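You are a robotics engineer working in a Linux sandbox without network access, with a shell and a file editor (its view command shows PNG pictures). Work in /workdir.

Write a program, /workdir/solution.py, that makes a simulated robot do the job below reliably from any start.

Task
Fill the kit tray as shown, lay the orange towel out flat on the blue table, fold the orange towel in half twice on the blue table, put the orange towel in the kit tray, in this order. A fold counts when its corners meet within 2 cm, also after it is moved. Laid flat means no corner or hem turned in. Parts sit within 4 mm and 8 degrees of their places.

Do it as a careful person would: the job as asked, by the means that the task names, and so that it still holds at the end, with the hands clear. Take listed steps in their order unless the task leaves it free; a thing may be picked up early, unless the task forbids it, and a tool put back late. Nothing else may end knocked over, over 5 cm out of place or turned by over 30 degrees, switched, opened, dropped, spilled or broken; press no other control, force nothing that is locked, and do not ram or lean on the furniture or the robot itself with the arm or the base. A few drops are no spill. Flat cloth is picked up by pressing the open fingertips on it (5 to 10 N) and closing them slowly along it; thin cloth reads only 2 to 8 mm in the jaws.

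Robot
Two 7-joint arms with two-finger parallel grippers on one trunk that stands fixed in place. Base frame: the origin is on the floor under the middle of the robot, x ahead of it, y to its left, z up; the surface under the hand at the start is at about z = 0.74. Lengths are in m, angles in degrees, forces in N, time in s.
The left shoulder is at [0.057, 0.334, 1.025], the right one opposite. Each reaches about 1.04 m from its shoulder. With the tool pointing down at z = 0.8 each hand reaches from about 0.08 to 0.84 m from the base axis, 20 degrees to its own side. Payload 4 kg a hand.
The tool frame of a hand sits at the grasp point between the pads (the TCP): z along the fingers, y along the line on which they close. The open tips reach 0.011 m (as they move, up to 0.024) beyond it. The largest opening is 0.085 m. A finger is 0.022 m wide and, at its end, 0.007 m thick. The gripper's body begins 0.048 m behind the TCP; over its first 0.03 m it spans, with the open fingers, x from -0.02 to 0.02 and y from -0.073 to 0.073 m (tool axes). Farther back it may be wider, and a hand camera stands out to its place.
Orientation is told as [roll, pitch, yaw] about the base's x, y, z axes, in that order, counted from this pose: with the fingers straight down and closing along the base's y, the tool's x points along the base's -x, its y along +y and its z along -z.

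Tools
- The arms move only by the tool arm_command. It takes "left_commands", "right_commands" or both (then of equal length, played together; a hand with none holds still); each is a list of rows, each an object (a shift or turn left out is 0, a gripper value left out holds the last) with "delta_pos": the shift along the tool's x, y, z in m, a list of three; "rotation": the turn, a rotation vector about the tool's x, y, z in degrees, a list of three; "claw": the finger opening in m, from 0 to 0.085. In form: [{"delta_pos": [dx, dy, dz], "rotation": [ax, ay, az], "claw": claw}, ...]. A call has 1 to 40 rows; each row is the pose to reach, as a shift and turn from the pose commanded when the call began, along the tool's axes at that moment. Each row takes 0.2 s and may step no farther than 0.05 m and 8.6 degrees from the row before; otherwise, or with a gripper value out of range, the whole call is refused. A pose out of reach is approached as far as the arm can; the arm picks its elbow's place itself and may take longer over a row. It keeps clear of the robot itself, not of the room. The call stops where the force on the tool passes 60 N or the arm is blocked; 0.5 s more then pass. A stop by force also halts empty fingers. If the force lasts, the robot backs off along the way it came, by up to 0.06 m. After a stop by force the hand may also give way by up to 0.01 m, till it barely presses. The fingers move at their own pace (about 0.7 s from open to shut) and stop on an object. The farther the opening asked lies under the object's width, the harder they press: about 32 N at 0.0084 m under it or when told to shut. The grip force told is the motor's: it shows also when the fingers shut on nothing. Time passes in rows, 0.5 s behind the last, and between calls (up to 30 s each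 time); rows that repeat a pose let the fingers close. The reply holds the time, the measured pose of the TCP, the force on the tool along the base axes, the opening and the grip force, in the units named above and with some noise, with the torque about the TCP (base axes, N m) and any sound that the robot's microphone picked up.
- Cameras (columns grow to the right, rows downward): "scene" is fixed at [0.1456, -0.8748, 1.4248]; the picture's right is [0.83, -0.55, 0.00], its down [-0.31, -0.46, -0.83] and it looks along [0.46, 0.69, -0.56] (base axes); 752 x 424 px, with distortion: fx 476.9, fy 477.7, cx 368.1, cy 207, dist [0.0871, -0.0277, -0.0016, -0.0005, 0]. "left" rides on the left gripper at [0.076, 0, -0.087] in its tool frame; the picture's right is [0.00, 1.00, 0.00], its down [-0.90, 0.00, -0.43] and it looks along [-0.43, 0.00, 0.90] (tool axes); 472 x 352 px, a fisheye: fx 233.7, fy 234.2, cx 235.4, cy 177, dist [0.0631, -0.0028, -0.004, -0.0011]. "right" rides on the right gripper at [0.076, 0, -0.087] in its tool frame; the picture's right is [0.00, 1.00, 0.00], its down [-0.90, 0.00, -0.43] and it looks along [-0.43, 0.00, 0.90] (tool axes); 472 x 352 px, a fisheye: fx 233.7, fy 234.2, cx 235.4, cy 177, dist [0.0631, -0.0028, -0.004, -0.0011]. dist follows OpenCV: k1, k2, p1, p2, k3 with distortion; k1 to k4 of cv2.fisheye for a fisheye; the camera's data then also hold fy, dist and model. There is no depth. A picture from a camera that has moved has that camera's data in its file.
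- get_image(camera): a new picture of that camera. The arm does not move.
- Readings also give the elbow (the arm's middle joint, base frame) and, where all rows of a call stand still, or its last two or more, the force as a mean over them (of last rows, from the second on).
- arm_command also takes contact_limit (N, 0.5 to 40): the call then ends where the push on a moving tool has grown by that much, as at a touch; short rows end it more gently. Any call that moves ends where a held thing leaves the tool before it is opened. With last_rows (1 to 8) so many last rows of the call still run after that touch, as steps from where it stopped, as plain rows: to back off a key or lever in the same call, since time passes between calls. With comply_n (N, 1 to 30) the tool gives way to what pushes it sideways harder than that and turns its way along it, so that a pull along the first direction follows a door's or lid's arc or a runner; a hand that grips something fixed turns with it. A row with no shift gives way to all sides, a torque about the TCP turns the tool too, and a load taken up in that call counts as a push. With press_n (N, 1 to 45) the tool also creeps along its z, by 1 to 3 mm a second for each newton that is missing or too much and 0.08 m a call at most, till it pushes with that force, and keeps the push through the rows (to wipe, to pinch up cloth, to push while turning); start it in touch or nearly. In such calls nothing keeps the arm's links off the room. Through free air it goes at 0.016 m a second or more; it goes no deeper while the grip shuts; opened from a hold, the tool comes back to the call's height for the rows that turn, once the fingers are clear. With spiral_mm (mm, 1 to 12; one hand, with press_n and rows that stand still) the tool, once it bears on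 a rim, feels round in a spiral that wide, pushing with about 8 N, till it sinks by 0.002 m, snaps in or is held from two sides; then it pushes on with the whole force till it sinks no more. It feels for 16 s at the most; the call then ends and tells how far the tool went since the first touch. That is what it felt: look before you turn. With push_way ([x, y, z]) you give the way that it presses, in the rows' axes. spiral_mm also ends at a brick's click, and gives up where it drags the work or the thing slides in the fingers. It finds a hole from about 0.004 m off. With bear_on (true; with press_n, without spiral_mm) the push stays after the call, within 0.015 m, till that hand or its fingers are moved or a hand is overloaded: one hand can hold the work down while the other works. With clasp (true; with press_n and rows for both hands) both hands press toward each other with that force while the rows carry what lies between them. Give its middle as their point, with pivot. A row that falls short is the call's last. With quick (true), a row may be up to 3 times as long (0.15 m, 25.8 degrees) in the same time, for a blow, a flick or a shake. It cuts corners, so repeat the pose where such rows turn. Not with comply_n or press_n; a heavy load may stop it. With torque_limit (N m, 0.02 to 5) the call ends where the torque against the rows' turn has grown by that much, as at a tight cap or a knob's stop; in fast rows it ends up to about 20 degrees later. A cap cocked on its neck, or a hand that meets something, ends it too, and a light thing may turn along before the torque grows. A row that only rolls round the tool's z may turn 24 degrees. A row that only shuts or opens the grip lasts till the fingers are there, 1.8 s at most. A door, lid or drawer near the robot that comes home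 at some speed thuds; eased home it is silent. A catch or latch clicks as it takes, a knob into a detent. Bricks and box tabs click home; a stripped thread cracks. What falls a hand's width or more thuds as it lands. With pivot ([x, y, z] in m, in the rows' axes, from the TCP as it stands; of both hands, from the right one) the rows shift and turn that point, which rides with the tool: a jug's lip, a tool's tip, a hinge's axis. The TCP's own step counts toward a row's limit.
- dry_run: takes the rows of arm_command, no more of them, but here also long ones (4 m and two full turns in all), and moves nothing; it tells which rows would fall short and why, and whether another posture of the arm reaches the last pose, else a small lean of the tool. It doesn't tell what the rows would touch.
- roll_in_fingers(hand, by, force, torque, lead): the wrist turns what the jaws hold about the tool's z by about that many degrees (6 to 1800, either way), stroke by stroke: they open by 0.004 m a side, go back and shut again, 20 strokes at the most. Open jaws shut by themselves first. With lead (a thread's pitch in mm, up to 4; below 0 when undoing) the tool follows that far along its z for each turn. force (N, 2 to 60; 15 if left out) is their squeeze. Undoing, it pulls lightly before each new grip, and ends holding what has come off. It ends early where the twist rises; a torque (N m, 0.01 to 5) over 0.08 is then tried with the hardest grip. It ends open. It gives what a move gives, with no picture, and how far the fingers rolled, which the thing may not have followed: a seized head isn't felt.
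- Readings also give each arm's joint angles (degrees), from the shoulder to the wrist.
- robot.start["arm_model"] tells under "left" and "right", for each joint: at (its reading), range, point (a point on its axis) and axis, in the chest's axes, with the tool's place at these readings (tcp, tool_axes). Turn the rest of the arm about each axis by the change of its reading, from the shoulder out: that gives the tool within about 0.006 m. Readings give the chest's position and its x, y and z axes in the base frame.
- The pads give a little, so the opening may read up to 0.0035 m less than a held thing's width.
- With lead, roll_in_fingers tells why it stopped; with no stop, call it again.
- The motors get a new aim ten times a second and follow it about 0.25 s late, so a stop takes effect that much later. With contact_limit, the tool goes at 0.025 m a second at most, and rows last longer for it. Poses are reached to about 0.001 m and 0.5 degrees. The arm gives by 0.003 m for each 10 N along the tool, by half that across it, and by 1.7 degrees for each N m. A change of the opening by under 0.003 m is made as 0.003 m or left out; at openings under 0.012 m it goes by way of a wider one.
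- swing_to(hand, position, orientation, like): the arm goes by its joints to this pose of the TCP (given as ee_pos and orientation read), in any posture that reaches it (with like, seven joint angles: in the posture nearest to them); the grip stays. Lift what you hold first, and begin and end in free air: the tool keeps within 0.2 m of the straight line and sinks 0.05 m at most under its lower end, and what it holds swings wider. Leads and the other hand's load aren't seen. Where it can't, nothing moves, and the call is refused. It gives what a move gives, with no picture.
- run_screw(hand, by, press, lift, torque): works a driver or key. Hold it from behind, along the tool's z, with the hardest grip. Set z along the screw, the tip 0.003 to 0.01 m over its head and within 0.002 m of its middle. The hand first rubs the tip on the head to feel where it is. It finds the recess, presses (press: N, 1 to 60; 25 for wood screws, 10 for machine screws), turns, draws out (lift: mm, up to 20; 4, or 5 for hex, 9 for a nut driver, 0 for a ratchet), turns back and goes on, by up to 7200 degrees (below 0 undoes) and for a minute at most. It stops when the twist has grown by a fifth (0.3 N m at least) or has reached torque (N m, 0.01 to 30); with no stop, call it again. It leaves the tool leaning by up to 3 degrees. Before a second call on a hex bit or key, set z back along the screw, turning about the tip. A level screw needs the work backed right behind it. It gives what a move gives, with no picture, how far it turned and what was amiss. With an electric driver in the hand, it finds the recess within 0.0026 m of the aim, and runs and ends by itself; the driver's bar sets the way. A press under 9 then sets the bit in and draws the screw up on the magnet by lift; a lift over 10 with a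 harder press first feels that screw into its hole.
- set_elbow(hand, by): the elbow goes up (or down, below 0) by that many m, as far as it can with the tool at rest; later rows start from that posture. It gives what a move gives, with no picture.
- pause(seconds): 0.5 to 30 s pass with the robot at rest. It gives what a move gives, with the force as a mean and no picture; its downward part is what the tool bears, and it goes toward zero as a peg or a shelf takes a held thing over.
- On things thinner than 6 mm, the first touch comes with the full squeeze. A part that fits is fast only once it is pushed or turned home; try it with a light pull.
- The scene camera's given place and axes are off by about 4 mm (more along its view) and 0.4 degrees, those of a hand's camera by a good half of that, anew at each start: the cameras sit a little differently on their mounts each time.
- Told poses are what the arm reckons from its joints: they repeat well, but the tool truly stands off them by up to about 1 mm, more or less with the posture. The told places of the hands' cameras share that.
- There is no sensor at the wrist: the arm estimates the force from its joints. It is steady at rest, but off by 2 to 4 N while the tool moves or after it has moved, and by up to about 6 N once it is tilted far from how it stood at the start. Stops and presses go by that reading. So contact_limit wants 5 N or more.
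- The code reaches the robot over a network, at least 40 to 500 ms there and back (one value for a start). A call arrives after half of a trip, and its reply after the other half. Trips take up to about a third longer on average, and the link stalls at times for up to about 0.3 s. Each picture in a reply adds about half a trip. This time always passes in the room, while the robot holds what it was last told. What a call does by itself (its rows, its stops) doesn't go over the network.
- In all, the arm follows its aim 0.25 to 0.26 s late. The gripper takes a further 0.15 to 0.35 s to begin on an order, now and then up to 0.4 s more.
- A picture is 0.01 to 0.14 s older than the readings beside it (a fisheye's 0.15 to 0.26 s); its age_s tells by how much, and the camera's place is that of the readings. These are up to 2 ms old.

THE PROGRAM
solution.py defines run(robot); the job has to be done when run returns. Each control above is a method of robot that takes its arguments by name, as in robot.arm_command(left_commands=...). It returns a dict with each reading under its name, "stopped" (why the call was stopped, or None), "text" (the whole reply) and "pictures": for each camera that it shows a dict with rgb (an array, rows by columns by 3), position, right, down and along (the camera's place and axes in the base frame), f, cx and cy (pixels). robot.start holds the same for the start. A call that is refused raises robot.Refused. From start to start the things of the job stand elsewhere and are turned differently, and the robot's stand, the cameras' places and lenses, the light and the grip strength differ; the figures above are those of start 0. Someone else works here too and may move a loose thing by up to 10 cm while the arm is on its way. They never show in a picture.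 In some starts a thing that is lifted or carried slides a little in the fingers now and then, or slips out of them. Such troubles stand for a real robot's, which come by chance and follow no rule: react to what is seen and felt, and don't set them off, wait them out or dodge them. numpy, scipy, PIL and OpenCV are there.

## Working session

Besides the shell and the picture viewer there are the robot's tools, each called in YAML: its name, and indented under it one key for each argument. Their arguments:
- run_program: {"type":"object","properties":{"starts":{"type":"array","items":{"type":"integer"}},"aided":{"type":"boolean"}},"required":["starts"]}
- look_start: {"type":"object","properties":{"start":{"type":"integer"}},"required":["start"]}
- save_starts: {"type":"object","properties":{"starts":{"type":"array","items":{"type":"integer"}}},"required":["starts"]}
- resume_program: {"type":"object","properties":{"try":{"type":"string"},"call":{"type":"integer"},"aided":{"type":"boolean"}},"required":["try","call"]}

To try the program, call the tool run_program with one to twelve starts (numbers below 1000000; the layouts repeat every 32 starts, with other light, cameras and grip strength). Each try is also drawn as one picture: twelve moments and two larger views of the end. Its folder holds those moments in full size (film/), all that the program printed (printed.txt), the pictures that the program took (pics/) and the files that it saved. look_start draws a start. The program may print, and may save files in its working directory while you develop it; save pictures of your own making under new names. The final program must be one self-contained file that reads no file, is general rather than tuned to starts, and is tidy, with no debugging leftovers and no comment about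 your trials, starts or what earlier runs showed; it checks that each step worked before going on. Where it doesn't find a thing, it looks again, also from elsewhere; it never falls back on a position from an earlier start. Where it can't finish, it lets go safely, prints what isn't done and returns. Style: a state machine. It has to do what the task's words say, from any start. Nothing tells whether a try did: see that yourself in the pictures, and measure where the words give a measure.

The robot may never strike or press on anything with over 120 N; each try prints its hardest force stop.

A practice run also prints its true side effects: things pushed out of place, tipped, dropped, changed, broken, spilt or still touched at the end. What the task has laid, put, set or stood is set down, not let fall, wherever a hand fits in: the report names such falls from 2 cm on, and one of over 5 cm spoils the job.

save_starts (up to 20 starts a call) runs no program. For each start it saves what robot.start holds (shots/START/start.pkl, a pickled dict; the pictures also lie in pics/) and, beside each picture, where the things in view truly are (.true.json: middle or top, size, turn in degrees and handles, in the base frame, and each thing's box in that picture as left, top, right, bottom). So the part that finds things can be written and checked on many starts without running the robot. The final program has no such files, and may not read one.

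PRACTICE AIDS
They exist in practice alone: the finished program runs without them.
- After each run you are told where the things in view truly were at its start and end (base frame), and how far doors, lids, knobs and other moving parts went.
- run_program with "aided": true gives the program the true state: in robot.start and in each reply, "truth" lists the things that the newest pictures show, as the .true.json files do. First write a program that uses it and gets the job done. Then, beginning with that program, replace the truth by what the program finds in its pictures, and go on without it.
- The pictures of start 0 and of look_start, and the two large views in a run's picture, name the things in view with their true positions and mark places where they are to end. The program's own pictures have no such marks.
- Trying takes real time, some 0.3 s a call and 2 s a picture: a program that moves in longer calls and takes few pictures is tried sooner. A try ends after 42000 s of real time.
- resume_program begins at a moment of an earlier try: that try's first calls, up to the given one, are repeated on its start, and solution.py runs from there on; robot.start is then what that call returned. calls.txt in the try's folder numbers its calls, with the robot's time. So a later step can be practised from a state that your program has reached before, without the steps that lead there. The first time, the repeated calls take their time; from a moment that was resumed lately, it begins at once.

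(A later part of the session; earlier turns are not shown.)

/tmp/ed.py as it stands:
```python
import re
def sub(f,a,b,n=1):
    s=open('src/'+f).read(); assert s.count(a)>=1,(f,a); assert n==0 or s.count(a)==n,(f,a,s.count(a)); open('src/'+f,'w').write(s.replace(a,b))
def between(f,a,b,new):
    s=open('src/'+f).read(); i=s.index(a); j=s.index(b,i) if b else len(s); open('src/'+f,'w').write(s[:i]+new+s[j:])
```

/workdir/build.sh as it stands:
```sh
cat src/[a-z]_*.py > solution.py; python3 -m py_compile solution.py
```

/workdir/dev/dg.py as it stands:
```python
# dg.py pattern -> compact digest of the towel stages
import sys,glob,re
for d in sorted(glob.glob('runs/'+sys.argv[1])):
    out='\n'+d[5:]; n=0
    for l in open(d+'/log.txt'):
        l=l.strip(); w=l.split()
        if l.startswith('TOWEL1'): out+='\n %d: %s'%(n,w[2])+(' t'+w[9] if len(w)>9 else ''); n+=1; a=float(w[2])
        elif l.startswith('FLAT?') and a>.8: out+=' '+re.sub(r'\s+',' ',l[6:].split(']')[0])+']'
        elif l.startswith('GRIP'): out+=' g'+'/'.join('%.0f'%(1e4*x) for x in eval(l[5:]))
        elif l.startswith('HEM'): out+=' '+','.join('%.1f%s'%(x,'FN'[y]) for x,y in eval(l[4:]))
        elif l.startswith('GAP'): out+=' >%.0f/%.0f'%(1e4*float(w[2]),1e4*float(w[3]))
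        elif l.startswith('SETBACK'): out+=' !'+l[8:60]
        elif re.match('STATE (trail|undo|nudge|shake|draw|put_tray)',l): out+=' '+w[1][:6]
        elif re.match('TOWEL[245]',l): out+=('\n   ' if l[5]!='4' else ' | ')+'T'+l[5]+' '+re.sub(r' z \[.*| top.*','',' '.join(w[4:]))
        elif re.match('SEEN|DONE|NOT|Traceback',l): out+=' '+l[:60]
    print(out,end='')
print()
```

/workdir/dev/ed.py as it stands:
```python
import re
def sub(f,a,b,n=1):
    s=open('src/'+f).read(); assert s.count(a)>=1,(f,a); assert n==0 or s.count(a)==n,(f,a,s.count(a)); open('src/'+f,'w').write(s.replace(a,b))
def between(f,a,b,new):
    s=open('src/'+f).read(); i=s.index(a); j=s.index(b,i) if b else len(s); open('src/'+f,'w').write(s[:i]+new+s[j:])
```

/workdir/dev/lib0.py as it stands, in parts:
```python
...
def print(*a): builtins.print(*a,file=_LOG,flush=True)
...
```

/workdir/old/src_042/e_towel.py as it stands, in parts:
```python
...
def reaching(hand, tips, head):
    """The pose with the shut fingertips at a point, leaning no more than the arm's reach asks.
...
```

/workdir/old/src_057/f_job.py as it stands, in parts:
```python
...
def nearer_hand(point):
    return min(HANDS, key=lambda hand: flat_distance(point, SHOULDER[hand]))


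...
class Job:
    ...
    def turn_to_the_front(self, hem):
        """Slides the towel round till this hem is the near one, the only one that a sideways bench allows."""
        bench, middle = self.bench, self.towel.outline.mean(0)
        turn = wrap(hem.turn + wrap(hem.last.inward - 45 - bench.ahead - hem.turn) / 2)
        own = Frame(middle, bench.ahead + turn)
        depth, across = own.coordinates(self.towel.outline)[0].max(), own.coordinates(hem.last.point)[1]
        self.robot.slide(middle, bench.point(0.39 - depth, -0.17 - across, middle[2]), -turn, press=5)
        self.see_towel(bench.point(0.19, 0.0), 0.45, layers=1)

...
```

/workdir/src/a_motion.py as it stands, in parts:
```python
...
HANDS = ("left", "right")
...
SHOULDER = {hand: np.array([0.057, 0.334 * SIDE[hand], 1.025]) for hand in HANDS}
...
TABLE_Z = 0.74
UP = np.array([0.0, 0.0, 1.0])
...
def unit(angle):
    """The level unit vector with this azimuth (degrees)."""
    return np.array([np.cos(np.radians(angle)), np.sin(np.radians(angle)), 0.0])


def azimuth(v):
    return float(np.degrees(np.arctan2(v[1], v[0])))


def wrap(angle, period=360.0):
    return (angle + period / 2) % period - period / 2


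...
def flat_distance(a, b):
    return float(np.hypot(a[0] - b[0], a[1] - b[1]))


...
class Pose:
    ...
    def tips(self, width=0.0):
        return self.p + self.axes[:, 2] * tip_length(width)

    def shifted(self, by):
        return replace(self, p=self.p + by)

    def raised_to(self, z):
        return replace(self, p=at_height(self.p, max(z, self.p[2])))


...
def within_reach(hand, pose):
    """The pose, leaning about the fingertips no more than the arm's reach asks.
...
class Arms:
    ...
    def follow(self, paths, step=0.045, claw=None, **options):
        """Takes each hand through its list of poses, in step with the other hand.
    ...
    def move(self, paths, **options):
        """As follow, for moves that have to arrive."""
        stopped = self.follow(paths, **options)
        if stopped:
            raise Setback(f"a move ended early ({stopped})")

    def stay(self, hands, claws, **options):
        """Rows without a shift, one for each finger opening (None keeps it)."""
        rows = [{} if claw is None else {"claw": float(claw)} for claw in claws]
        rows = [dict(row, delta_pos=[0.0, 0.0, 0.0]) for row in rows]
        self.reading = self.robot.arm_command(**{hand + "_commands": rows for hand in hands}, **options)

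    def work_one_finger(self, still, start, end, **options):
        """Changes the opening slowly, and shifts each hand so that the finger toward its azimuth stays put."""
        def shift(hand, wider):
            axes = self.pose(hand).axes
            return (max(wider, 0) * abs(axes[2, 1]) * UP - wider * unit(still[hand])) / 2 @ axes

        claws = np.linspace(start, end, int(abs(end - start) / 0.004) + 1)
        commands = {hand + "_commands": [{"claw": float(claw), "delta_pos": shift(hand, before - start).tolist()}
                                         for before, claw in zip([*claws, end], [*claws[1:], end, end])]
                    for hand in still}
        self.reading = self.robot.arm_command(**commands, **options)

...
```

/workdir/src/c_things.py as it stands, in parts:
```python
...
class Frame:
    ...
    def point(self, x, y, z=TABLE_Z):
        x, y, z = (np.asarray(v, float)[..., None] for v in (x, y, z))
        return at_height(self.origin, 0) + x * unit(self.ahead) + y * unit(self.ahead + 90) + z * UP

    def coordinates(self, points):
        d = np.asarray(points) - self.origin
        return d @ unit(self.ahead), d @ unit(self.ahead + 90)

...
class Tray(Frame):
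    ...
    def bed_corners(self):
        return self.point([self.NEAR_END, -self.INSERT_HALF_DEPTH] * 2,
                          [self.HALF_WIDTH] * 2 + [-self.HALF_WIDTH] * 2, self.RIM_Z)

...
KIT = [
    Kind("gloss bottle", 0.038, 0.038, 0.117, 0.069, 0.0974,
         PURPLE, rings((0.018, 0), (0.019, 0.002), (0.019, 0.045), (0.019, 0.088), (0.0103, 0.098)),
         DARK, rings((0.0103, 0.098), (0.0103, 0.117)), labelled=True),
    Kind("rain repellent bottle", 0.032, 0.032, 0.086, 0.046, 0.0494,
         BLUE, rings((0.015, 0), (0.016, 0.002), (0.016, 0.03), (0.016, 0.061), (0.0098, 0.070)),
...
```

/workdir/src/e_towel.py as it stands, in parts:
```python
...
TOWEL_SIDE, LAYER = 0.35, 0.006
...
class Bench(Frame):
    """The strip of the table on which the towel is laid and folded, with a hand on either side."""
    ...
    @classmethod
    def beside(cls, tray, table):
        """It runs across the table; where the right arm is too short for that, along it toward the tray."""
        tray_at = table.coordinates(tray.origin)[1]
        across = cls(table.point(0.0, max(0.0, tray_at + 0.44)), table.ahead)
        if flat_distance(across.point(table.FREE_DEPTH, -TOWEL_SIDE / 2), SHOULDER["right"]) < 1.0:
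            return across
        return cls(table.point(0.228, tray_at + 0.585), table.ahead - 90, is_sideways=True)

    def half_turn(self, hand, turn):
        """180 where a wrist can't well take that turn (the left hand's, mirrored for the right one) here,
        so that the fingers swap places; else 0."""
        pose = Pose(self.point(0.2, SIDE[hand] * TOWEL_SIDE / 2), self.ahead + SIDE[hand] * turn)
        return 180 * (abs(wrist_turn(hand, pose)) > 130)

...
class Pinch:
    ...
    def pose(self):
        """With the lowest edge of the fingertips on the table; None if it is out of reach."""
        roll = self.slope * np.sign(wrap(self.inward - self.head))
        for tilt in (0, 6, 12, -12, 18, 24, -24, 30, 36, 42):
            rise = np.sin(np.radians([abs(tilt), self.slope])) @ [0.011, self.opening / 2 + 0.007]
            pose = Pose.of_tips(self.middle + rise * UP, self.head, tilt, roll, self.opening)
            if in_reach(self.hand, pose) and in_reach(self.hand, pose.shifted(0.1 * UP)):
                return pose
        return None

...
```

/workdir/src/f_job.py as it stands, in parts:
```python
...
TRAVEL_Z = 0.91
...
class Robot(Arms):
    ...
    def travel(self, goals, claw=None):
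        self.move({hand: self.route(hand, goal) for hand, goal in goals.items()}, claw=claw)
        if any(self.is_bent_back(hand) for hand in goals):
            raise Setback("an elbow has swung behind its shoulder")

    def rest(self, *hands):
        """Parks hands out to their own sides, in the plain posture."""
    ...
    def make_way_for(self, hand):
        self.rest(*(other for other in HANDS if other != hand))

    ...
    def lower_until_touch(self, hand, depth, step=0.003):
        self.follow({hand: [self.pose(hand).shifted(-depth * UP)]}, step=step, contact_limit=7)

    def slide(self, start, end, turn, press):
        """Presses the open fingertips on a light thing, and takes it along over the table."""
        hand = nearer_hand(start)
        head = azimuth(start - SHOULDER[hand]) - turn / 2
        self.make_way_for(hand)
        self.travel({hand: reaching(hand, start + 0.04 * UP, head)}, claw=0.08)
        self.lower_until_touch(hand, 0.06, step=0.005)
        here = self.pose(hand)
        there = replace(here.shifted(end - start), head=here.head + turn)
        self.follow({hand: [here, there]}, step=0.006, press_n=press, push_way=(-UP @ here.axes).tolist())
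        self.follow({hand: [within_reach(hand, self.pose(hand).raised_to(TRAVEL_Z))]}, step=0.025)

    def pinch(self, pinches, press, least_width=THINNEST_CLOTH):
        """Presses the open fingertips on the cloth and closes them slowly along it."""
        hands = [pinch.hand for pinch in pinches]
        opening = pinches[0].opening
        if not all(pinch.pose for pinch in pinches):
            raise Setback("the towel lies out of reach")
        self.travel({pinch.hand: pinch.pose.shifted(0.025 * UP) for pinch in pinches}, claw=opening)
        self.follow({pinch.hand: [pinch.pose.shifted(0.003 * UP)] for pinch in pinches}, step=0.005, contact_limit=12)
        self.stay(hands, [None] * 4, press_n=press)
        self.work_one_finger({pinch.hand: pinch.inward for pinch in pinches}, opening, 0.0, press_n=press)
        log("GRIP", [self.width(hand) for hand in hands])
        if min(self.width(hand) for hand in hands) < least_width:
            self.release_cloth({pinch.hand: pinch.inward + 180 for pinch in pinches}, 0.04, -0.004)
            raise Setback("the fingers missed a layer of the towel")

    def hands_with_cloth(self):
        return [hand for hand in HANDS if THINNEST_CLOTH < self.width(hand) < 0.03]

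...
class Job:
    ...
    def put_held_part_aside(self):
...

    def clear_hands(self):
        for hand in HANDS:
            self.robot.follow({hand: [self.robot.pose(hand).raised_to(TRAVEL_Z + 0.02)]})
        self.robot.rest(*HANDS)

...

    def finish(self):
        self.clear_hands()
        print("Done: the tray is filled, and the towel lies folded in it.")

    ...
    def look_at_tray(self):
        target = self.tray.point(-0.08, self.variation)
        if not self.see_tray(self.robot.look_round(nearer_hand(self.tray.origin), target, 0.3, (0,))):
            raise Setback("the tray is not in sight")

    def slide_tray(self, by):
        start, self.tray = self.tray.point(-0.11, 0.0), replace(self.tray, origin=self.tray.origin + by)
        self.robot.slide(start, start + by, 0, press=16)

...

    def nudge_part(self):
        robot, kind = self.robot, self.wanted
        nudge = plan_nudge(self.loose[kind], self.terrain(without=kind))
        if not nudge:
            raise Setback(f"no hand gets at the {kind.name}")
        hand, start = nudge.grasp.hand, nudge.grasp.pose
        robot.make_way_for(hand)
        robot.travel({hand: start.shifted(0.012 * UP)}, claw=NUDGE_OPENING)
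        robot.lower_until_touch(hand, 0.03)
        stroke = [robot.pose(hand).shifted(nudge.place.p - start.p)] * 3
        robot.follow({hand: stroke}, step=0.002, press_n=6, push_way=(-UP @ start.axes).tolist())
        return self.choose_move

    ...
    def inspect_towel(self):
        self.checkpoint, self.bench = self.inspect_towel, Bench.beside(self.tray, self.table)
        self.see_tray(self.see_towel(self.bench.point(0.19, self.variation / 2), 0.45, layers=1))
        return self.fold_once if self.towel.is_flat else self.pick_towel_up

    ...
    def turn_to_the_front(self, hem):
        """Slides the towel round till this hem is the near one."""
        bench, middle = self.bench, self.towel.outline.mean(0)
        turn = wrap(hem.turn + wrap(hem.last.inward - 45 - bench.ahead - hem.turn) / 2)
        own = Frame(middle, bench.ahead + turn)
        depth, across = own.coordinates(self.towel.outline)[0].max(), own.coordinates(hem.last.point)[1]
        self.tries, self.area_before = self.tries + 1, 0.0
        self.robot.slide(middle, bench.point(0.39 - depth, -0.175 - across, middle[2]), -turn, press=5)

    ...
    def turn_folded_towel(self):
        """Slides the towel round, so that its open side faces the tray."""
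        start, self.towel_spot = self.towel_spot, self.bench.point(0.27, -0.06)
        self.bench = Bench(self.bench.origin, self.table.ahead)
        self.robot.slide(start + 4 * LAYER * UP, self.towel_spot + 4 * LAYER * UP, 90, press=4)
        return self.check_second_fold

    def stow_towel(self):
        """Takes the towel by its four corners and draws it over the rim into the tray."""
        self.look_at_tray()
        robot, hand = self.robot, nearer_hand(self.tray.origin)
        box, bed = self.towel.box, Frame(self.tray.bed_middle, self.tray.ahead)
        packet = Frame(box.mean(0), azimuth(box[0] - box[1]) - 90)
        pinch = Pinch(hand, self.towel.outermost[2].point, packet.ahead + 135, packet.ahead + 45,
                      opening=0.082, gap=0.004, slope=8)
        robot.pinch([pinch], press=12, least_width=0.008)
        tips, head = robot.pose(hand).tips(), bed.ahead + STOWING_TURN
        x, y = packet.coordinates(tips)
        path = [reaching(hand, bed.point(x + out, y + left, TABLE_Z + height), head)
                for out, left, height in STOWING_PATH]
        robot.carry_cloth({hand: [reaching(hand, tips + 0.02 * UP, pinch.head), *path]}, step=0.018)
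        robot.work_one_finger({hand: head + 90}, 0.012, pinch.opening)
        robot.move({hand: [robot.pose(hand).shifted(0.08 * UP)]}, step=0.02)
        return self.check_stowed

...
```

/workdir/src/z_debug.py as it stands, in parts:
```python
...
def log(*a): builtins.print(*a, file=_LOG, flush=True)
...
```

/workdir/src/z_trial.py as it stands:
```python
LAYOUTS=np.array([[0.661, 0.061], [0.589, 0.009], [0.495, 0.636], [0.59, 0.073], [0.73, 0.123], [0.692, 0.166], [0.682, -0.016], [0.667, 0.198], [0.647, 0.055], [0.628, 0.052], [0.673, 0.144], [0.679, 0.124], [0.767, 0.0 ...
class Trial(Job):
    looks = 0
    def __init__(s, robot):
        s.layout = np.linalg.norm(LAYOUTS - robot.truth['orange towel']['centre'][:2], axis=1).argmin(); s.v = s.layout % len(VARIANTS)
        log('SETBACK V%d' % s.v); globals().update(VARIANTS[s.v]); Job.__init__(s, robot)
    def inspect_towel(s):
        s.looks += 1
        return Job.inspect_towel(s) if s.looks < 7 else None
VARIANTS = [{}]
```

```bash
cd /workdir; for s in 418 450; do sed -n '/STATE turn_folded/,/STATE recover/p' runs/059_start$s/log.txt | cut -c1-330 | grep -v "r \[0.36" | grep -v "pic\|0.0851"; done; sed -n '/STATE pick_towel_up/,/STATE recover/p' runs/059_start482/log.txt | cut -c1-170 | tail -14; grep -A3 "STATE draw_tray\|STATE put_tray" runs/059_start482/log.txt | cut -c1-150;  grep -A12 -m1 "STATE put_tray" runs/059_start482/log.txt | cut -c1-150 | tail -8
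```

```text
STATE turn_folded_towel
   #284 638.8 l [0.4546, 0.4533, 0.8286] [0.0, 0.1, 151.7] F [0.0, -1.2, 1.0] w 0.0803 0.0 q [-17, 31, 2, 110, -1, 38, 47]  
   #285 642.0 l [0.454, 0.4533, 0.7691] [0.0, 0.3, 151.7] F [0.1, 0.1, 3.6] w 0.0809 1.0 q [-17, 38, 1, 113, -2, 28, 48] {'contact_limit': 7} 
   #286 645.5 l [0.5101, 0.453, 0.7678] [-0.1, -0.1, -118.6] F [-1.8, -0.5, 3.5] w 0.0809 0.9 q [1, 44, 26, 103, -28, 39, -21] {'press_n': 4} 
   #287 647.4 l [0.5094, 0.452, 0.9088] [-0.1, 0.0, -118.6] F [0.5, -0.3, 0.6] w 0.0803 0.1 q [6, 31, 32, 96, -19, 59, -29]  
STATE check_second_fold
   #289 650.8 l [0.4582, 0.4291, 0.9195] [-0.1, 12.1, -155.0] F [1.2, 0.8, 0.7] w 0.0853 0.0 q [9, 16, 26, 117, -8, 37, -4]  
   #290 651.7 l [0.4583, 0.4292, 0.9193] [-0.1, 12.0, -155.0] F [1.1, 0.8, 0.6] w 0.0853 0.1 q [9, 16, 26, 117, -8, 37, -4]  
   #292 654.6 l [0.4606, 0.4823, 0.9192] [-0.2, 12.2, 149.8] F [0.3, 0.0, 0.2] w 0.0853 0.0 q [-23, 20, 7, 109, -18, 46, 72]  
   #293 655.4 l [0.4606, 0.4822, 0.9191] [-0.2, 12.2, 149.9] F [0.3, 0.0, 0.2] w 0.0853 0.1 q [-23, 20, 7, 109, -18, 46, 72]  
TABLE 0.3595599487664978 0.36496686528930217 45.4275725068334 0.2253946864207552
TOWEL4 area 0.25 size 179 178 (7 -1) (1 -6) (6 1) MAX 9 z [22 11  8  3]
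STATE stow_towel
   #296 659.6 l [0.7334, 0.2924, 0.9381] [-0.1, 12.0, 176.4] F [-0.5, 0.1, 0.1] w 0.0853 0.0 q [11, 47, 18, 58, -15, 65, 9]  
   #297 660.5 l [0.7332, 0.2927, 0.9385] [0.0, 12.0, 176.4] F [-0.4, 0.7, -0.4] w 0.0853 0.0 q [11, 47, 18, 58, -15, 65, 9]  
TRAY share 0.55 [-0.8 -0.5] 0.6
   #299 665.4 l [0.5945, 0.4549, 0.7844] [-7.9, -0.1, -90.4] F [0.9, -0.9, 0.7] w 0.0824 0.1 q [6, 57, 38, 74, -31, 67, -55]  
   #300 667.0 l [0.5946, 0.4537, 0.7617] [-8.0, -0.1, -90.4] F [1.0, 0.1, 3.8] w 0.0827 0.9 q [6, 59, 37, 74, -32, 65, -55] {'contact_limit': 12} 
   #301 668.5 l [0.5945, 0.4539, 0.7578] [-8.0, -0.1, -90.4] F [-0.2, -0.4, 9.2] w 0.084 2.9 q [6, 60, 37, 75, -32, 64, -55] {'press_n': 12} 
   #302 674.5 l [0.5574, 0.4539, 0.7733] [-8.0, 0.6, -90.3] F [4.7, 0.1, 11.7] w 0.0127 18.4 q [8, 55, 38, 84, -31, 60, -53] {'press_n': 12} 
GRIP [0.0127]
   #303 681.1 l [0.7904, 0.2332, 0.7879] [0.0, -12.5, -60.3] F [2.3, -0.6, 2.3] w 0.012 16.9 q [13, 72, 38, 36, -49, 75, -108]  
   #304 685.6 l [0.8205, 0.2513, 0.7865] [-0.3, -12.3, -60.2] F [-0.5, -0.7, 0.4] w 0.0824 0.2 q [5, 80, 38, 11, -49, 85, -117]  
   #305 687.6 l [0.8192, 0.2509, 0.8367] [0.1, -12.4, -60.3] F [1.4, -0.3, -0.8] w 0.0824 0.1 q [2, 80, 46, 2, -56, 92, -122]  ['left hand out of reach, approached as far as the arm can: row 3 (row 3: joint 4 at its end (1 is at the shoulder); short by 0.01 m and 0.0 degrees)']
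SETBACK a move ended early (out of reach)
STATE recover
STATE turn_folded_towel
   #439 1017.5 l [0.454, 0.4586, 0.8278] [-0.1, -0.3, 152.4] F [-1.7, 0.1, -0.5] w 0.0803 0.0 q [-13, 32, 8, 110, -6, 39, 51]  
   #440 1020.6 l [0.4546, 0.4582, 0.7687] [-0.1, -0.1, 152.4] F [0.2, 0.3, 2.9] w 0.0803 0.7 q [-14, 39, 6, 113, -7, 29, 52] {'contact_limit': 7} 
   #441 1024.2 l [0.5124, 0.4534, 0.7663] [-0.1, -0.2, -117.7] F [-1.7, 0.2, 4.7] w 0.0809 1.2 q [4, 46, 30, 102, -33, 41, -18] {'press_n': 4} 
   #442 1026.2 l [0.5133, 0.4526, 0.909] [-0.1, -0.2, -117.6] F [-1.2, -1.5, -0.1] w 0.0803 0.0 q [9, 33, 37, 95, -22, 60, -27]  
STATE check_second_fold
   #444 1029.9 l [0.4625, 0.4291, 0.9192] [-0.4, 12.0, -155.8] F [-0.3, -1.9, -0.2] w 0.0853 0.0 q [12, 17, 30, 116, -11, 38, 0]  
   #445 1030.9 l [0.4624, 0.4291, 0.9192] [-0.4, 12.0, -155.7] F [-0.3, -1.9, -0.1] w 0.0853 0.1 q [12, 17, 30, 116, -11, 38, 0]  
   #447 1034.0 l [0.4641, 0.4813, 0.9194] [0.0, 12.3, 149.7] F [-0.3, -0.6, 0.2] w 0.0853 0.0 q [-18, 21, 13, 109, -21, 47, 74]  
   #448 1035.0 l [0.4639, 0.4813, 0.9194] [0.0, 12.3, 149.8] F [-0.2, -0.7, 0.2] w 0.0853 0.0 q [-18, 21, 13, 109, -21, 47, 74]  
TABLE 0.3611739615623064 0.36690688158710466 45.45113854678726 0.22192203828614768
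TOWEL4 area 0.25 size 182 176 (2 -13) (-1 -11) (4 -5) MAX 13 z [20 13  8  3]
STATE stow_towel
   #451 1039.7 l [0.7364, 0.2956, 0.9383] [0.0, 11.6, 176.7] F [0.1, -0.3, -0.5] w 0.0853 0.1 q [12, 48, 23, 56, -19, 67, 11]  
   #452 1040.6 l [0.7361, 0.2958, 0.938] [0.0, 11.7, 176.7] F [0.1, -0.4, -0.4] w 0.0853 0.1 q [12, 48, 23, 56, -19, 67, 11]  
TRAY share 0.51 [0.5 0.3] 0.2
   #454 1045.8 l [0.6, 0.4448, 0.7834] [-8.0, 0.0, -92.4] F [-0.8, -0.5, -0.7] w 0.0825 0.0 q [9, 59, 41, 73, -34, 69, -53]  
   #455 1047.5 l [0.5989, 0.4437, 0.7623] [-8.1, 0.0, -92.4] F [0.9, -1.0, 0.5] w 0.0825 0.7 q [9, 60, 40, 74, -35, 66, -53] {'contact_limit': 12} 
   #456 1049.1 l [0.599, 0.4438, 0.7566] [-7.9, 0.0, -92.5] F [1.3, -1.1, 9.9] w 0.084 5.8 q [8, 61, 40, 74, -35, 65, -52] {'press_n': 12} 
   #457 1054.6 l [0.5613, 0.4455, 0.7732] [-7.7, 0.1, -92.7] F [2.8, -1.0, 11.2] w 0.0124 27.9 q [10, 56, 40, 84, -34, 62, -49] {'press_n': 12} 
GRIP [0.0124]
   #458 1061.4 l [0.7908, 0.2273, 0.7871] [0.2, -12.4, -62.8] F [-0.2, -1.1, 0.7] w 0.0115 25.1 q [13, 72, 40, 35, -50, 76, -106]  
   #459 1066.7 l [0.8209, 0.2431, 0.786] [-0.1, -12.1, -62.6] F [-0.6, 0.2, 1.2] w 0.0828 0.0 q [3, 83, 40, 3, -50, 88, -119]  
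   #460 1068.8 l [0.8194, 0.2429, 0.8159] [0.1, -12.1, -62.6] F [1.2, -2.0, -1.3] w 0.0828 0.0 q [3, 82, 42, 2, -53, 91, -120]  ['left hand out of reach, approached as far as the arm can: row 2 (row 2: joint 4 at its end (1 is at the shoulder); short by 0.01 m and 0.0 degrees)']
SETBACK a move ended early (out of reach)
STATE recover
   #280 668.8 l [0.418, 0.5557, 1.0896] [-0.1, 11.9, 161.2] F [2.5, -0.2, -0.2] w 0.0851 0.0 q [-19, 10, 26, 89, -16, 76, 66]  
   #281 pic left
TABLE 0.3613821232956533 0.36694184826943255 45.43736386752073 0.03183610201970432
TOWEL1 area 0.82 size 349 335 open 0.83 top 26 sides [298 290 345 158]
TRAY share 0.68 [3.1 3.5] -0.1
FLAT? [313 336 238 342] [460 408] [2.1 2.6 0.8 0.7]
STATE pick_towel_up
HEM [(3.5, False), (3.9, True), (5.4, True)]
   #282 670.7 r [0.3666, -0.7757, 1.0395] [0.4, 15.0, 125.1] F [-2.2, -0.8, 0.3] w 0.0851 0.0 q [-17, 31, 64, 84, -34, 69, 28]  
   #283 676.6 l [0.4668, 0.5941, 0.8068] [0.1, -0.3, -61.6] F [2.5, -0.6, -0.5] w 0.0805 0.0 q [-7, 46, 43, 98, -39, 52, -52]  
   #284 680.0 l [0.4679, 0.5946, 0.7561] [0.1, -0.3, -61.6] F [1.2, -0.7, 3.6] w 0.0809 0.9 q [-9, 51, 39, 99, -43, 46, -49] {'contact_limit': 7} ["stopped in row 13 (lef
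   #285 685.9 l [0.4927, 0.5362, 0.7558] [0.0, -0.6, 126.8] F [2.4, 1.6, 5.4] w 0.0809 0.9 q [-29, 45, -6, 99, 8, 36, 72] {'press_n': 5} 
   #286 688.0 l [0.491, 0.5368, 0.9075] [0.2, -0.6, 126.7] F [2.2, -0.7, -1.1] w 0.0805 0.1 q [-31, 31, -8, 92, 6, 58, 74]  
STATE inspect_towel
STATE draw_tray_nearer
   #32 75.2 l [0.8005, 0.2457, 0.8079] [0.2, 8.1, 173.4] F [0.5, -0.2, 0.0] w 0.0805 0.1 q [13, 70, 28, 33, -28, 73, 9]  
   #33 78.5 l [0.8011, 0.2475, 0.7607] [-0.1, 8.2, 173.5] F [0.5, 0.3, 2.7] w 0.0709 0.9 q [13, 73, 27, 35, -28, 68, 9] {'contact_limit': 7} ["stopped
   #34 82.9 l [0.7257, 0.259, 0.7556] [0.1, 9.0, 173.3] F [0.4, -0.9, 19.1] w 0.0842 14.0 q [17, 61, 24, 66, -28, 50, 18] {'press_n': 16} 
--
STATE put_tray_back
   #200 448.7 l [0.697, 0.2807, 0.9396] [-0.1, 12.0, 175.2] F [3.2, 1.1, -0.4] w 0.0851 0.1 q [29, 48, 54, 69, -43, 69, 27]  
   #201 449.6 l [0.697, 0.2806, 0.9393] [-0.2, 11.9, 175.2] F [3.3, 1.2, -0.3] w 0.0851 0.1 q [29, 48, 54, 69, -43, 69, 27]  
   #202 pic left
--
STATE put_tray_back
   #207 463.2 l [0.7725, 0.2405, 0.9311] [-0.1, 22.0, 172.7] F [3.5, -1.9, 0.0] w 0.0851 0.1 q [27, 51, 47, 63, -45, 58, 25]  
   #208 464.1 l [0.7727, 0.2409, 0.9307] [-0.1, 22.0, 172.7] F [3.2, -1.9, -0.4] w 0.0851 0.0 q [27, 52, 47, 63, -45, 58, 25]  
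   #209 pic left
   #203 452.7 l [0.7338, 0.2543, 0.8045] [0.3, -0.1, 173.2] F [3.4, 1.2, 0.3] w 0.0805 0.1 q [21, 69, 48, 45, -45, 80, 18]  
   #204 455.9 l [0.7344, 0.2542, 0.7566] [0.1, 0.0, 173.3] F [0.6, 0.3, 2.3] w 0.0805 0.4 q [21, 72, 46, 46, -46, 75, 19] {'contact_limit': 7} ["stopp
   #205 459.0 l [0.7913, 0.2491, 0.755] [0.0, 0.4, 173.5] F [-3.9, 1.2, 14.8] w 0.0805 6.9 q [8, 85, 46, 3, -46, 92, 1] {'press_n': 16} ['left hand ou
   #206 461.3 l [0.7896, 0.2494, 0.8976] [0.1, 8.1, 173.4] F [1.3, -0.3, 1.6] w 0.0809 0.0 q [16, 66, 45, 30, -42, 84, 12]  
STATE put_tray_back
   #207 463.2 l [0.7725, 0.2405, 0.9311] [-0.1, 22.0, 172.7] F [3.5, -1.9, 0.0] w 0.0851 0.1 q [27, 51, 47, 63, -45, 58, 25]  
   #208 464.1 l [0.7727, 0.2409, 0.9307] [-0.1, 22.0, 172.7] F [3.2, -1.9, -0.4] w 0.0851 0.0 q [27, 52, 47, 63, -45, 58, 25]  
   #209 pic left
```

```bash
cd /workdir && cat > /tmp/e.py <<'E'
exec(open('dev/ed.py').read())
between('f_job.py','    def slide(self, start, end, turn, press):','    def pinch(self','''    def rise(self, hand):
        self.follow({hand: [within_reach(hand, self.pose(hand).raised_to(TRAVEL_Z))]}, step=0.02)

    def slide(self, start, end, turn, press):
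        """Presses the open fingertips on a light thing, and takes it along over the table."""
        hand = nearer_hand(start)
        farther = max(start, end, key=lambda point: flat_distance(point, SHOULDER[hand]))
        above = reaching(hand, farther + 0.04 * UP, azimuth(start - SHOULDER[hand]) - turn / 2)
        self.make_way_for(hand)
        self.travel({hand: above.shifted(start - farther)}, claw=0.08)
        self.lower_until_touch(hand, 0.06, step=0.005)
        here = self.pose(hand)
        there = replace(here.shifted(end - start), head=here.head + turn)
        self.follow({hand: [here] * 4 + [there]}, step=0.006, press_n=press, push_way=(-UP @ here.axes).tolist())
        self.rise(hand)

''')
between('f_job.py','    def slide_tray(self, by):','    def nudge_part(self):','''    def slide_tray(self, goal):
        start, self.tray = self.tray, goal
        self.robot.slide(start.point(-0.11, 0.0), goal.point(-0.11, 0.0), wrap(goal.ahead - start.ahead), press=16)

    def draw_tray_nearer(self):
        self.tray_home = self.tray_home or self.tray
        nearer = unit(azimuth(SHOULDER[nearer_hand(self.tray.origin)] - self.tray.bed_middle))
        self.slide_tray(replace(self.tray, origin=self.tray.origin + 0.08 * nearer))
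        self.look_at_tray()
        return self.choose_move

    def put_tray_back(self):
        self.checkpoint = self.put_tray_back
        self.look_at_tray()
        if np.linalg.norm(self.tray.bed_corners() - self.tray_home.bed_corners(), axis=1).max() < 0.018:
            return self.inspect_towel
        self.tries += 1
        self.slide_tray(self.tray_home)
        return self.put_tray_back

''')
sub('f_job.py','''        robot.move({hand: [robot.pose(hand).shifted(0.08 * UP)]}, step=0.02)
        return self.check_stowed''','''        robot.rise(hand)
        return self.check_stowed''')
sub('e_towel.py','(0, 6, 12, -12, 18, 24, -24, 30, 36, 42)','(0, 6, 12, -12, 18, 24, -24, 30, 36, 42, 48)')
sub('e_towel.py','table.point(0.228, tray_at + 0.585)','table.point(0.22, tray_at + 0.575)')
sub('f_job.py','-0.175 - across','-0.17 - across')
sub('f_job.py','bench.point(0.39 - depth,','bench.point(0.4 - depth,')
E
python3 /tmp/e.py; sed -i 's/s.looks < 7/s.looks < 12/' src/z_trial.py; sh build.sh; grep -B6 -m1 "SETBACK a move" runs/059_start482/log.txt | cut -c1-150;  grep -B9 -m1 "SETBACK a move" runs/059_start482/log.txt | grep " r \[" | cut -c1-150; rm -f view/a.png; COLS=5 python3 dev/tv.py "059_start482:1,2,3,4,5" "059_start418:5,6,7,8" "059_start386:2"
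```

```text
   #228 513.1 r [0.4183, 0.3939, 0.7657] [4.2, 36.2, -60.2] F [-1.0, -2.4, 6.1] w 0.0485 0.9 q [44, 80, -36, 34, 3, 52, 71] {'press_n': 7} 
   #229 517.0 l [0.591, 0.5746, 0.7667] [2.6, 0.3, 155.4] F [2.8, 2.3, 7.8] w 0.005 29.3 q [-5, 61, 43, 74, -43, 64, 78] {'press_n': 7} 
   #229 517.0 r [0.4375, 0.4076, 0.7684] [4.3, 36.8, -60.2] F [-3.2, 0.9, 9.2] w 0.0036 3.2 q [46, 84, -36, 20, 3, 60, 72] {'press_n': 7} 
GRIP [0.005, 0.0036]
   #230 518.4 l [0.5903, 0.5735, 0.8357] [2.9, 0.1, 155.4] F [1.6, 0.2, -1.4] w 0.005 29.1 q [-5, 55, 44, 71, -39, 71, 75]  ['stopped in row 3 (right 
   #230 518.4 r [0.4366, 0.4068, 0.8329] [3.8, 36.3, -60.3] F [0.1, 0.2, 0.5] w 0.0 23.2 q [48, 80, -36, 17, 3, 67, 69]  ['stopped in row 3 (right han
SETBACK a move ended early (stopped in row 3 (right hand): the held thing left the tool; the commanded pose is now the measured one)
   #227 511.6 r [0.4189, 0.3885, 0.769] [3.9, 36.1, -60.3] F [-0.4, 1.8, -0.4] w 0.0485 0.1 q [43, 79, -36, 36, 3, 52, 71] {'contact_limit': 12} 
   #228 513.1 r [0.4183, 0.3939, 0.7657] [4.2, 36.2, -60.2] F [-1.0, -2.4, 6.1] w 0.0485 0.9 q [44, 80, -36, 34, 3, 52, 71] {'press_n': 7} 
   #229 517.0 r [0.4375, 0.4076, 0.7684] [4.3, 36.8, -60.2] F [-3.2, 0.9, 9.2] w 0.0036 3.2 q [46, 84, -36, 20, 3, 60, 72] {'press_n': 7} 
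   #230 518.4 r [0.4366, 0.4068, 0.8329] [3.8, 36.3, -60.3] F [0.1, 0.2, 0.5] w 0.0 23.2 q [48, 80, -36, 17, 3, 67, 69]  ['stopped in row 3 (right han
```

View /workdir/view/a.png

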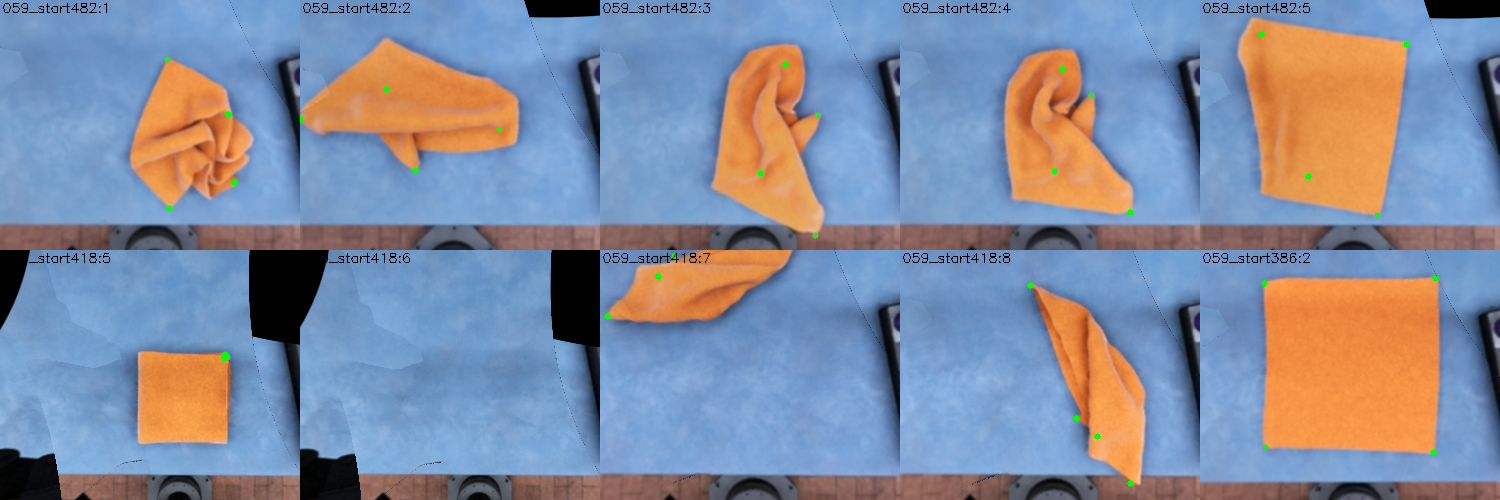

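```bash
cd /workdir && cat > /tmp/t.py <<'E'
import glob,re,numpy as np
out=[]
for f in sorted(glob.glob('runs/05*/log.txt')):
    H={'l':[],'r':[]}
    for l in open(f):
        m=re.match(r'\s+#(\d+) [\d.]+ (\w) (\[.*?\]) (\[.*?\]) F .*? w ([-\d.]+) ([-\d.]+)',l)
        if not m: continue
        h=H[m[2]]; h.append((l,abs(eval(m[4])[1]),float(m[5]),float(m[6])))
        if len(h)>4 and "'contact_limit': 12" in h[-4][0] and "'press_n': 7" in h[-3][0] and "'press_n': 7" in h[-2][0]:
            out.append((round(h[-2][1]/6)*6,h[-2][2]*1e3,h[-2][3],h[-1][2]*1e3,h[-1][3]))
out=np.array(out)
for t in np.unique(out[:,0]):
    v=out[out[:,0]==t]; print(t,len(v),'w',np.percentile(v[:,1],[5,50,95]).round(1),'F',np.percentile(v[:,2],[5,25,50,95]).round(0),'after F',np.percentile(v[:,4],[5,25,50,95]).round(0),'lost',(v[:,3]<1.2).sum())
E
python3 /tmp/t.py
```

```text
0.0 316 w [2.7 4.1 5.2] F [ 7. 18. 25. 39.] after F [ 6. 19. 26. 40.] lost 0
6.0 14 w [2.7 2.9 3.4] F [ 8. 11. 18. 29.] after F [ 8. 10. 18. 29.] lost 0
12.0 9 w [2.6 3.2 4. ] F [ 7. 10. 14. 30.] after F [ 7.  9. 14. 30.] lost 0
18.0 3 w [4.  4.1 7.2] F [24. 27. 32. 38.] after F [ 4. 17. 32. 38.] lost 0
24.0 5 w [2.4 2.9 4.6] F [18. 23. 25. 36.] after F [18. 23. 25. 36.] lost 0
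30.0 1 w [3.9 3.9 3.9] F [21. 21. 21. 21.] after F [21. 21. 21. 21.] lost 0
36.0 9 w [2.6 3.6 4.8] F [ 4. 20. 29. 40.] after F [12. 27. 32. 40.] lost 1
42.0 6 w [3.1 3.6 4.3] F [15. 19. 30. 38.] after F [15. 19. 30. 39.] lost 0
```

```bash
cd /workdir && cat > /tmp/e.py <<'E'
exec(open('dev/ed.py').read())
sub('a_motion.py','''        commands = {hand + "_commands": [{"claw": float(claw), "delta_pos": shift(hand, before - start).tolist()}
                                         for before, claw in zip([*claws, end], [*claws[1:], end, end])]
                    for hand in still}
''','''        orders = [float(claw) if claw > 0.006 else 0.0 for claw in [*claws[1:], end, end]]
        commands = {hand + "_commands": [{"claw": order, "delta_pos": shift(hand, before - start).tolist()}
                                         for before, order in zip([*claws, end], orders)]
                    for hand in still}
''')
between('e_towel.py','''    def beside(cls, tray, table):''','''    def half_turn(''','''    def across(cls, table, tray):
        return cls(table.point(0.0, max(0.0, table.coordinates(tray.origin)[1] + 0.44)), table.ahead)

    @classmethod
    def for_both_arms(cls, table, tray):
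        """Across the table; where the right arm is too short for that, along it toward the tray."""
        bench = cls.across(table, tray)
        if flat_distance(bench.point(table.FREE_DEPTH, -TOWEL_SIDE / 2), SHOULDER["right"]) < 1.0:
            return bench
        return cls(bench.point(0.22, 0.135), table.ahead - 90, is_sideways=True)

''')
sub('f_job.py','Bench.beside(self.tray, self.table)','Bench.for_both_arms(self.table, self.tray)')
sub('f_job.py','Bench(self.bench.origin, self.table.ahead)','Bench.across(self.table, self.tray)')
between('f_job.py','    def clear_hands(self):','    def finish(self):','''    def put_towel_down(self):
        robot, self.area_before = self.robot, 0.0
        if hands := robot.hands_with_cloth():
            poses = {hand: robot.pose(hand) for hand in hands}
            robot.follow({hand: [pose.shifted((TABLE_Z + 2 * LAYER - pose.tips()[2]) * UP)]
                          for hand, pose in poses.items()}, step=0.005, contact_limit=7)
            robot.stay(hands, [0.05])

    def clear_hands(self):
        """Sets down what is held, and parks the hands."""
        if self.held:
            self.put_held_part_aside()
        elif not self.wanted:
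            self.put_towel_down()
        for hand in HANDS:
            self.robot.rise(hand)
        self.robot.rest(*HANDS)

    def recover(self):
        """Clears the hands and looks again."""
        if self.transfer:
            self.failed_poses += [self.transfer.grasp.pose, self.transfer.place]
            self.transfer = None
        if not self.wanted and any(self.robot.pose(hand).p[2] > TRAVEL_Z for hand in self.robot.hands_with_cloth()):
            return self.trail_towel
        self.clear_hands()
        return self.checkpoint

    def give_up(self):
        steps = [f"put the {kind.name} into its pocket" for kind in KIT if kind not in self.filled]
        reached = {self.check_first_fold: 1, self.check_second_fold: 1, self.check_stowed: 2}.get(self.checkpoint, 0)
        steps += ["lay the towel out flat", "fold the towel twice", "put the towel into the tray"][reached:]
        print("Not done: " + "; ".join(steps) + ".")
        self.clear_hands()

''')
E
python3 /tmp/e.py; sh build.sh
```

```text
(no output)
```

run_program:
  starts: [514,546,578,610]
  aided: true

```text
start 514: the program ran to its end; ended at 822 s after 420 calls; force stops 0; side effects: none; picture: runs/060_start514/film.png
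truly, at the start (base frame, m): gloss bottle middle [0.215, 0.9, 0.798], turned 161.0 degrees; rain repellent bottle middle [0.469, 0.489, 0.783], turned -78.0 degrees; scent vial middle [0.322, 0.701, 0.773], turned 36.0 degrees; wax pot middle [0.195, 0.57, 0.764], turned -96.0 degrees; applicator block middle [0.245, 0.761, 0.766], turned 176.0 degrees; orange towel middle [0.495, 0.636, 0.76], its own corners [[0.462, 0.721, 0.743], [0.599, 0.671, 0.746], [0.599, 0.555, 0.743], [0.325, 0.64, 0.743]], 34% lying open; blue table top [0.674, 0.59, 0.74], turned -45.0 degrees; kit tray top [0.771, 0.212, 0.744], turned -45.0 degrees
truly, at the end (base frame, m): gloss bottle middle [0.781, 0.402, 0.806], turned 115.0 degrees; rain repellent bottle middle [0.822, 0.377, 0.791], turned -125.0 degrees; scent vial middle [0.857, 0.357, 0.781], turned 21.0 degrees; wax pot middle [0.902, 0.329, 0.772], turned -82.0 degrees; applicator block middle [0.95, 0.302, 0.774], turned 149.0 degrees; orange towel middle [0.495, 0.636, 0.76], its own corners [[0.462, 0.721, 0.743], [0.599, 0.671, 0.746], [0.599, 0.555, 0.743], [0.325, 0.64, 0.743]], 34% lying open; blue table top [0.674, 0.59, 0.74], turned -45.0 degrees; kit tray top [0.784, 0.217, 0.744], turned -31.0 degrees
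Not done: lay the towel out flat; fold the towel twice; put the towel into the tray.

start 546: the program ran to its end; ended at 913 s after 433 calls; force stops 0; side effects: none; picture: runs/060_start546/film.png
truly, at the start (base frame, m): gloss bottle middle [0.215, 0.9, 0.798], turned 161.0 degrees; rain repellent bottle middle [0.469, 0.489, 0.783], turned -78.0 degrees; scent vial middle [0.322, 0.7, 0.773], turned 36.0 degrees; wax pot middle [0.195, 0.57, 0.764], turned -96.0 degrees; applicator block middle [0.245, 0.761, 0.766], turned 176.0 degrees; orange towel middle [0.495, 0.636, 0.76], its own corners [[0.462, 0.721, 0.743], [0.599, 0.671, 0.746], [0.599, 0.555, 0.743], [0.325, 0.639, 0.743]], 34% lying open; blue table top [0.675, 0.59, 0.74], turned -45.0 degrees; kit tray top [0.771, 0.212, 0.744], turned -45.0 degrees
truly, at the end (base frame, m): gloss bottle middle [0.805, 0.397, 0.806], turned 105.0 degrees; rain repellent bottle middle [0.842, 0.367, 0.791], turned -131.0 degrees; scent vial middle [0.874, 0.341, 0.781], turned 25.0 degrees; wax pot middle [0.914, 0.308, 0.772], turned -90.0 degrees; applicator block middle [0.958, 0.273, 0.774], turned 141.0 degrees; orange towel middle [0.495, 0.636, 0.76], its own corners [[0.462, 0.721, 0.743], [0.599, 0.671, 0.746], [0.599, 0.555, 0.743], [0.325, 0.639, 0.743]], 34% lying open; blue table top [0.675, 0.59, 0.74], turned -45.0 degrees; kit tray top [0.782, 0.214, 0.744], turned -39.0 degrees
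Setback in choose_move: a move ended early (out of reach)
Not done: lay the towel out flat; fold the towel twice; put the towel into the tray.

start 578: the program ran to its end; ended at 924 s after 440 calls; force stops 0; side effects: none; picture: runs/060_start578/film.png
truly, at the start (base frame, m): gloss bottle middle [0.215, 0.9, 0.798], turned 161.0 degrees; rain repellent bottle middle [0.469, 0.489, 0.783], turned -78.0 degrees; scent vial middle [0.322, 0.7, 0.773], turned 36.0 degrees; wax pot middle [0.195, 0.57, 0.764], turned -96.0 degrees; applicator block middle [0.245, 0.761, 0.766], turned 176.0 degrees; orange towel middle [0.495, 0.636, 0.76], its own corners [[0.462, 0.721, 0.743], [0.599, 0.671, 0.746], [0.599, 0.555, 0.743], [0.325, 0.639, 0.743]], 34% lying open; blue table top [0.675, 0.59, 0.74], turned -45.0 degrees; kit tray top [0.771, 0.212, 0.744], turned -45.0 degrees
truly, at the end (base frame, m): gloss bottle middle [0.803, 0.398, 0.806], turned 104.0 degrees; rain repellent bottle middle [0.839, 0.366, 0.791], turned -133.0 degrees; scent vial middle [0.87, 0.341, 0.781], turned 24.0 degrees; wax pot middle [0.91, 0.306, 0.772], turned -90.0 degrees; applicator block middle [0.953, 0.27, 0.774], turned 139.0 degrees; orange towel middle [0.561, 0.405, 0.756], its own corners [[0.65, 0.397, 0.743], [0.55, 0.294, 0.744], [0.417, 0.386, 0.743], [0.649, 0.559, 0.743]], 37% lying open; blue table top [0.675, 0.59, 0.74], turned -45.0 degrees; kit tray top [0.774, 0.216, 0.744], turned -41.0 degrees
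Setback in choose_move: a move ended early (out of reach)
Not done: lay the towel out flat; fold the towel twice; put the towel into the tray.

start 610: the program ran to its end; ended at 1090 s after 478 calls; force stops 0; side effects: none; picture: runs/060_start610/film.png
truly, at the start (base frame, m): gloss bottle middle [0.215, 0.9, 0.798], turned 161.0 degrees; rain repellent bottle middle [0.469, 0.489, 0.783], turned -78.0 degrees; scent vial middle [0.322, 0.7, 0.773], turned 36.0 degrees; wax pot middle [0.195, 0.57, 0.764], turned -96.0 degrees; applicator block middle [0.245, 0.761, 0.766], turned 176.0 degrees; orange towel middle [0.495, 0.636, 0.76], its own corners [[0.462, 0.721, 0.743], [0.599, 0.671, 0.746], [0.599, 0.555, 0.743], [0.325, 0.639, 0.743]], 34% lying open; blue table top [0.675, 0.59, 0.74], turned -45.0 degrees; kit tray top [0.771, 0.212, 0.744], turned -45.0 degrees
truly, at the end (base frame, m): gloss bottle middle [0.789, 0.396, 0.806], turned 109.0 degrees; rain repellent bottle middle [0.829, 0.37, 0.791], turned -125.0 degrees; scent vial middle [0.864, 0.348, 0.781], turned 34.0 degrees; wax pot middle [0.908, 0.32, 0.772], turned -128.0 degrees; applicator block middle [0.955, 0.29, 0.774], turned 147.0 degrees; orange towel middle [0.495, 0.636, 0.76], its own corners [[0.462, 0.721, 0.743], [0.599, 0.671, 0.746], [0.599, 0.555, 0.743], [0.325, 0.639, 0.743]], 34% lying open; blue table top [0.675, 0.59, 0.74], turned -45.0 degrees; kit tray top [0.786, 0.212, 0.744], turned -33.0 degrees
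Setback in choose_move: a move ended early (out of reach)
Setback in pick_part: the wax pot has moved
Setback in carry_part: a move ended early (stopped in row 28 (left hand): the held thing left the tool; the commanded pose is now the measured one)
Not done: lay the towel out flat; fold the towel twice; put the towel into the tray.
```

```bash
cd /workdir; python3 dev/dg.py "060_*" | cut -c1-400; sed -i "s#runs/05\*#runs/06*#" /tmp/t.py; python3 /tmp/t.py
```

```text
060_start514 !V0 draw_t put_tr put_tr put_tr put_tr put_tr put_tr put_tr put_tr put_tr put_tr put_tr put_tr put_tr put_tr put_tr put_tr put_tr put_tr put_tr put_tr put_tr put_tr put_tr put_tr put_tr put_tr put_tr put_tr put_tr put_tr put_tr
060_start546 !V0 draw_t !a move ended early (out of reach) put_tr put_tr put_tr put_tr put_tr put_tr put_tr put_tr put_tr put_tr put_tr put_tr put_tr put_tr put_tr put_tr put_tr put_tr put_tr put_tr put_tr put_tr put_tr put_tr put_tr put_tr put_tr put_tr put_tr put_tr put_tr
060_start578 !V0 draw_t !a move ended early (out of reach) put_tr put_tr put_tr put_tr put_tr put_tr put_tr put_tr put_tr put_tr put_tr put_tr put_tr put_tr put_tr put_tr put_tr put_tr put_tr put_tr put_tr put_tr put_tr put_tr put_tr put_tr put_tr put_tr put_tr put_tr put_tr
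 0: 0.34 t75 5.8F,7.1N
060_start610 !V0 draw_t !a move ended early (out of reach) !the wax pot has moved !a move ended early (stopped in row 28 (left hand): t put_tr put_tr put_tr put_tr put_tr put_tr put_tr put_tr put_tr put_tr put_tr put_tr put_tr put_tr put_tr put_tr put_tr put_tr put_tr put_tr put_tr put_tr put_tr put_tr put_tr put_tr put_tr put_tr put_tr put_tr put_trTraceback (most recent call last):
  File "/tmp/t.py", line 12, in <module>
    for t in np.unique(out[:,0]):
                       ~~~^^^^^
IndexError: too many indices for array: array is 1-dimensional, but 2 were indexed
```

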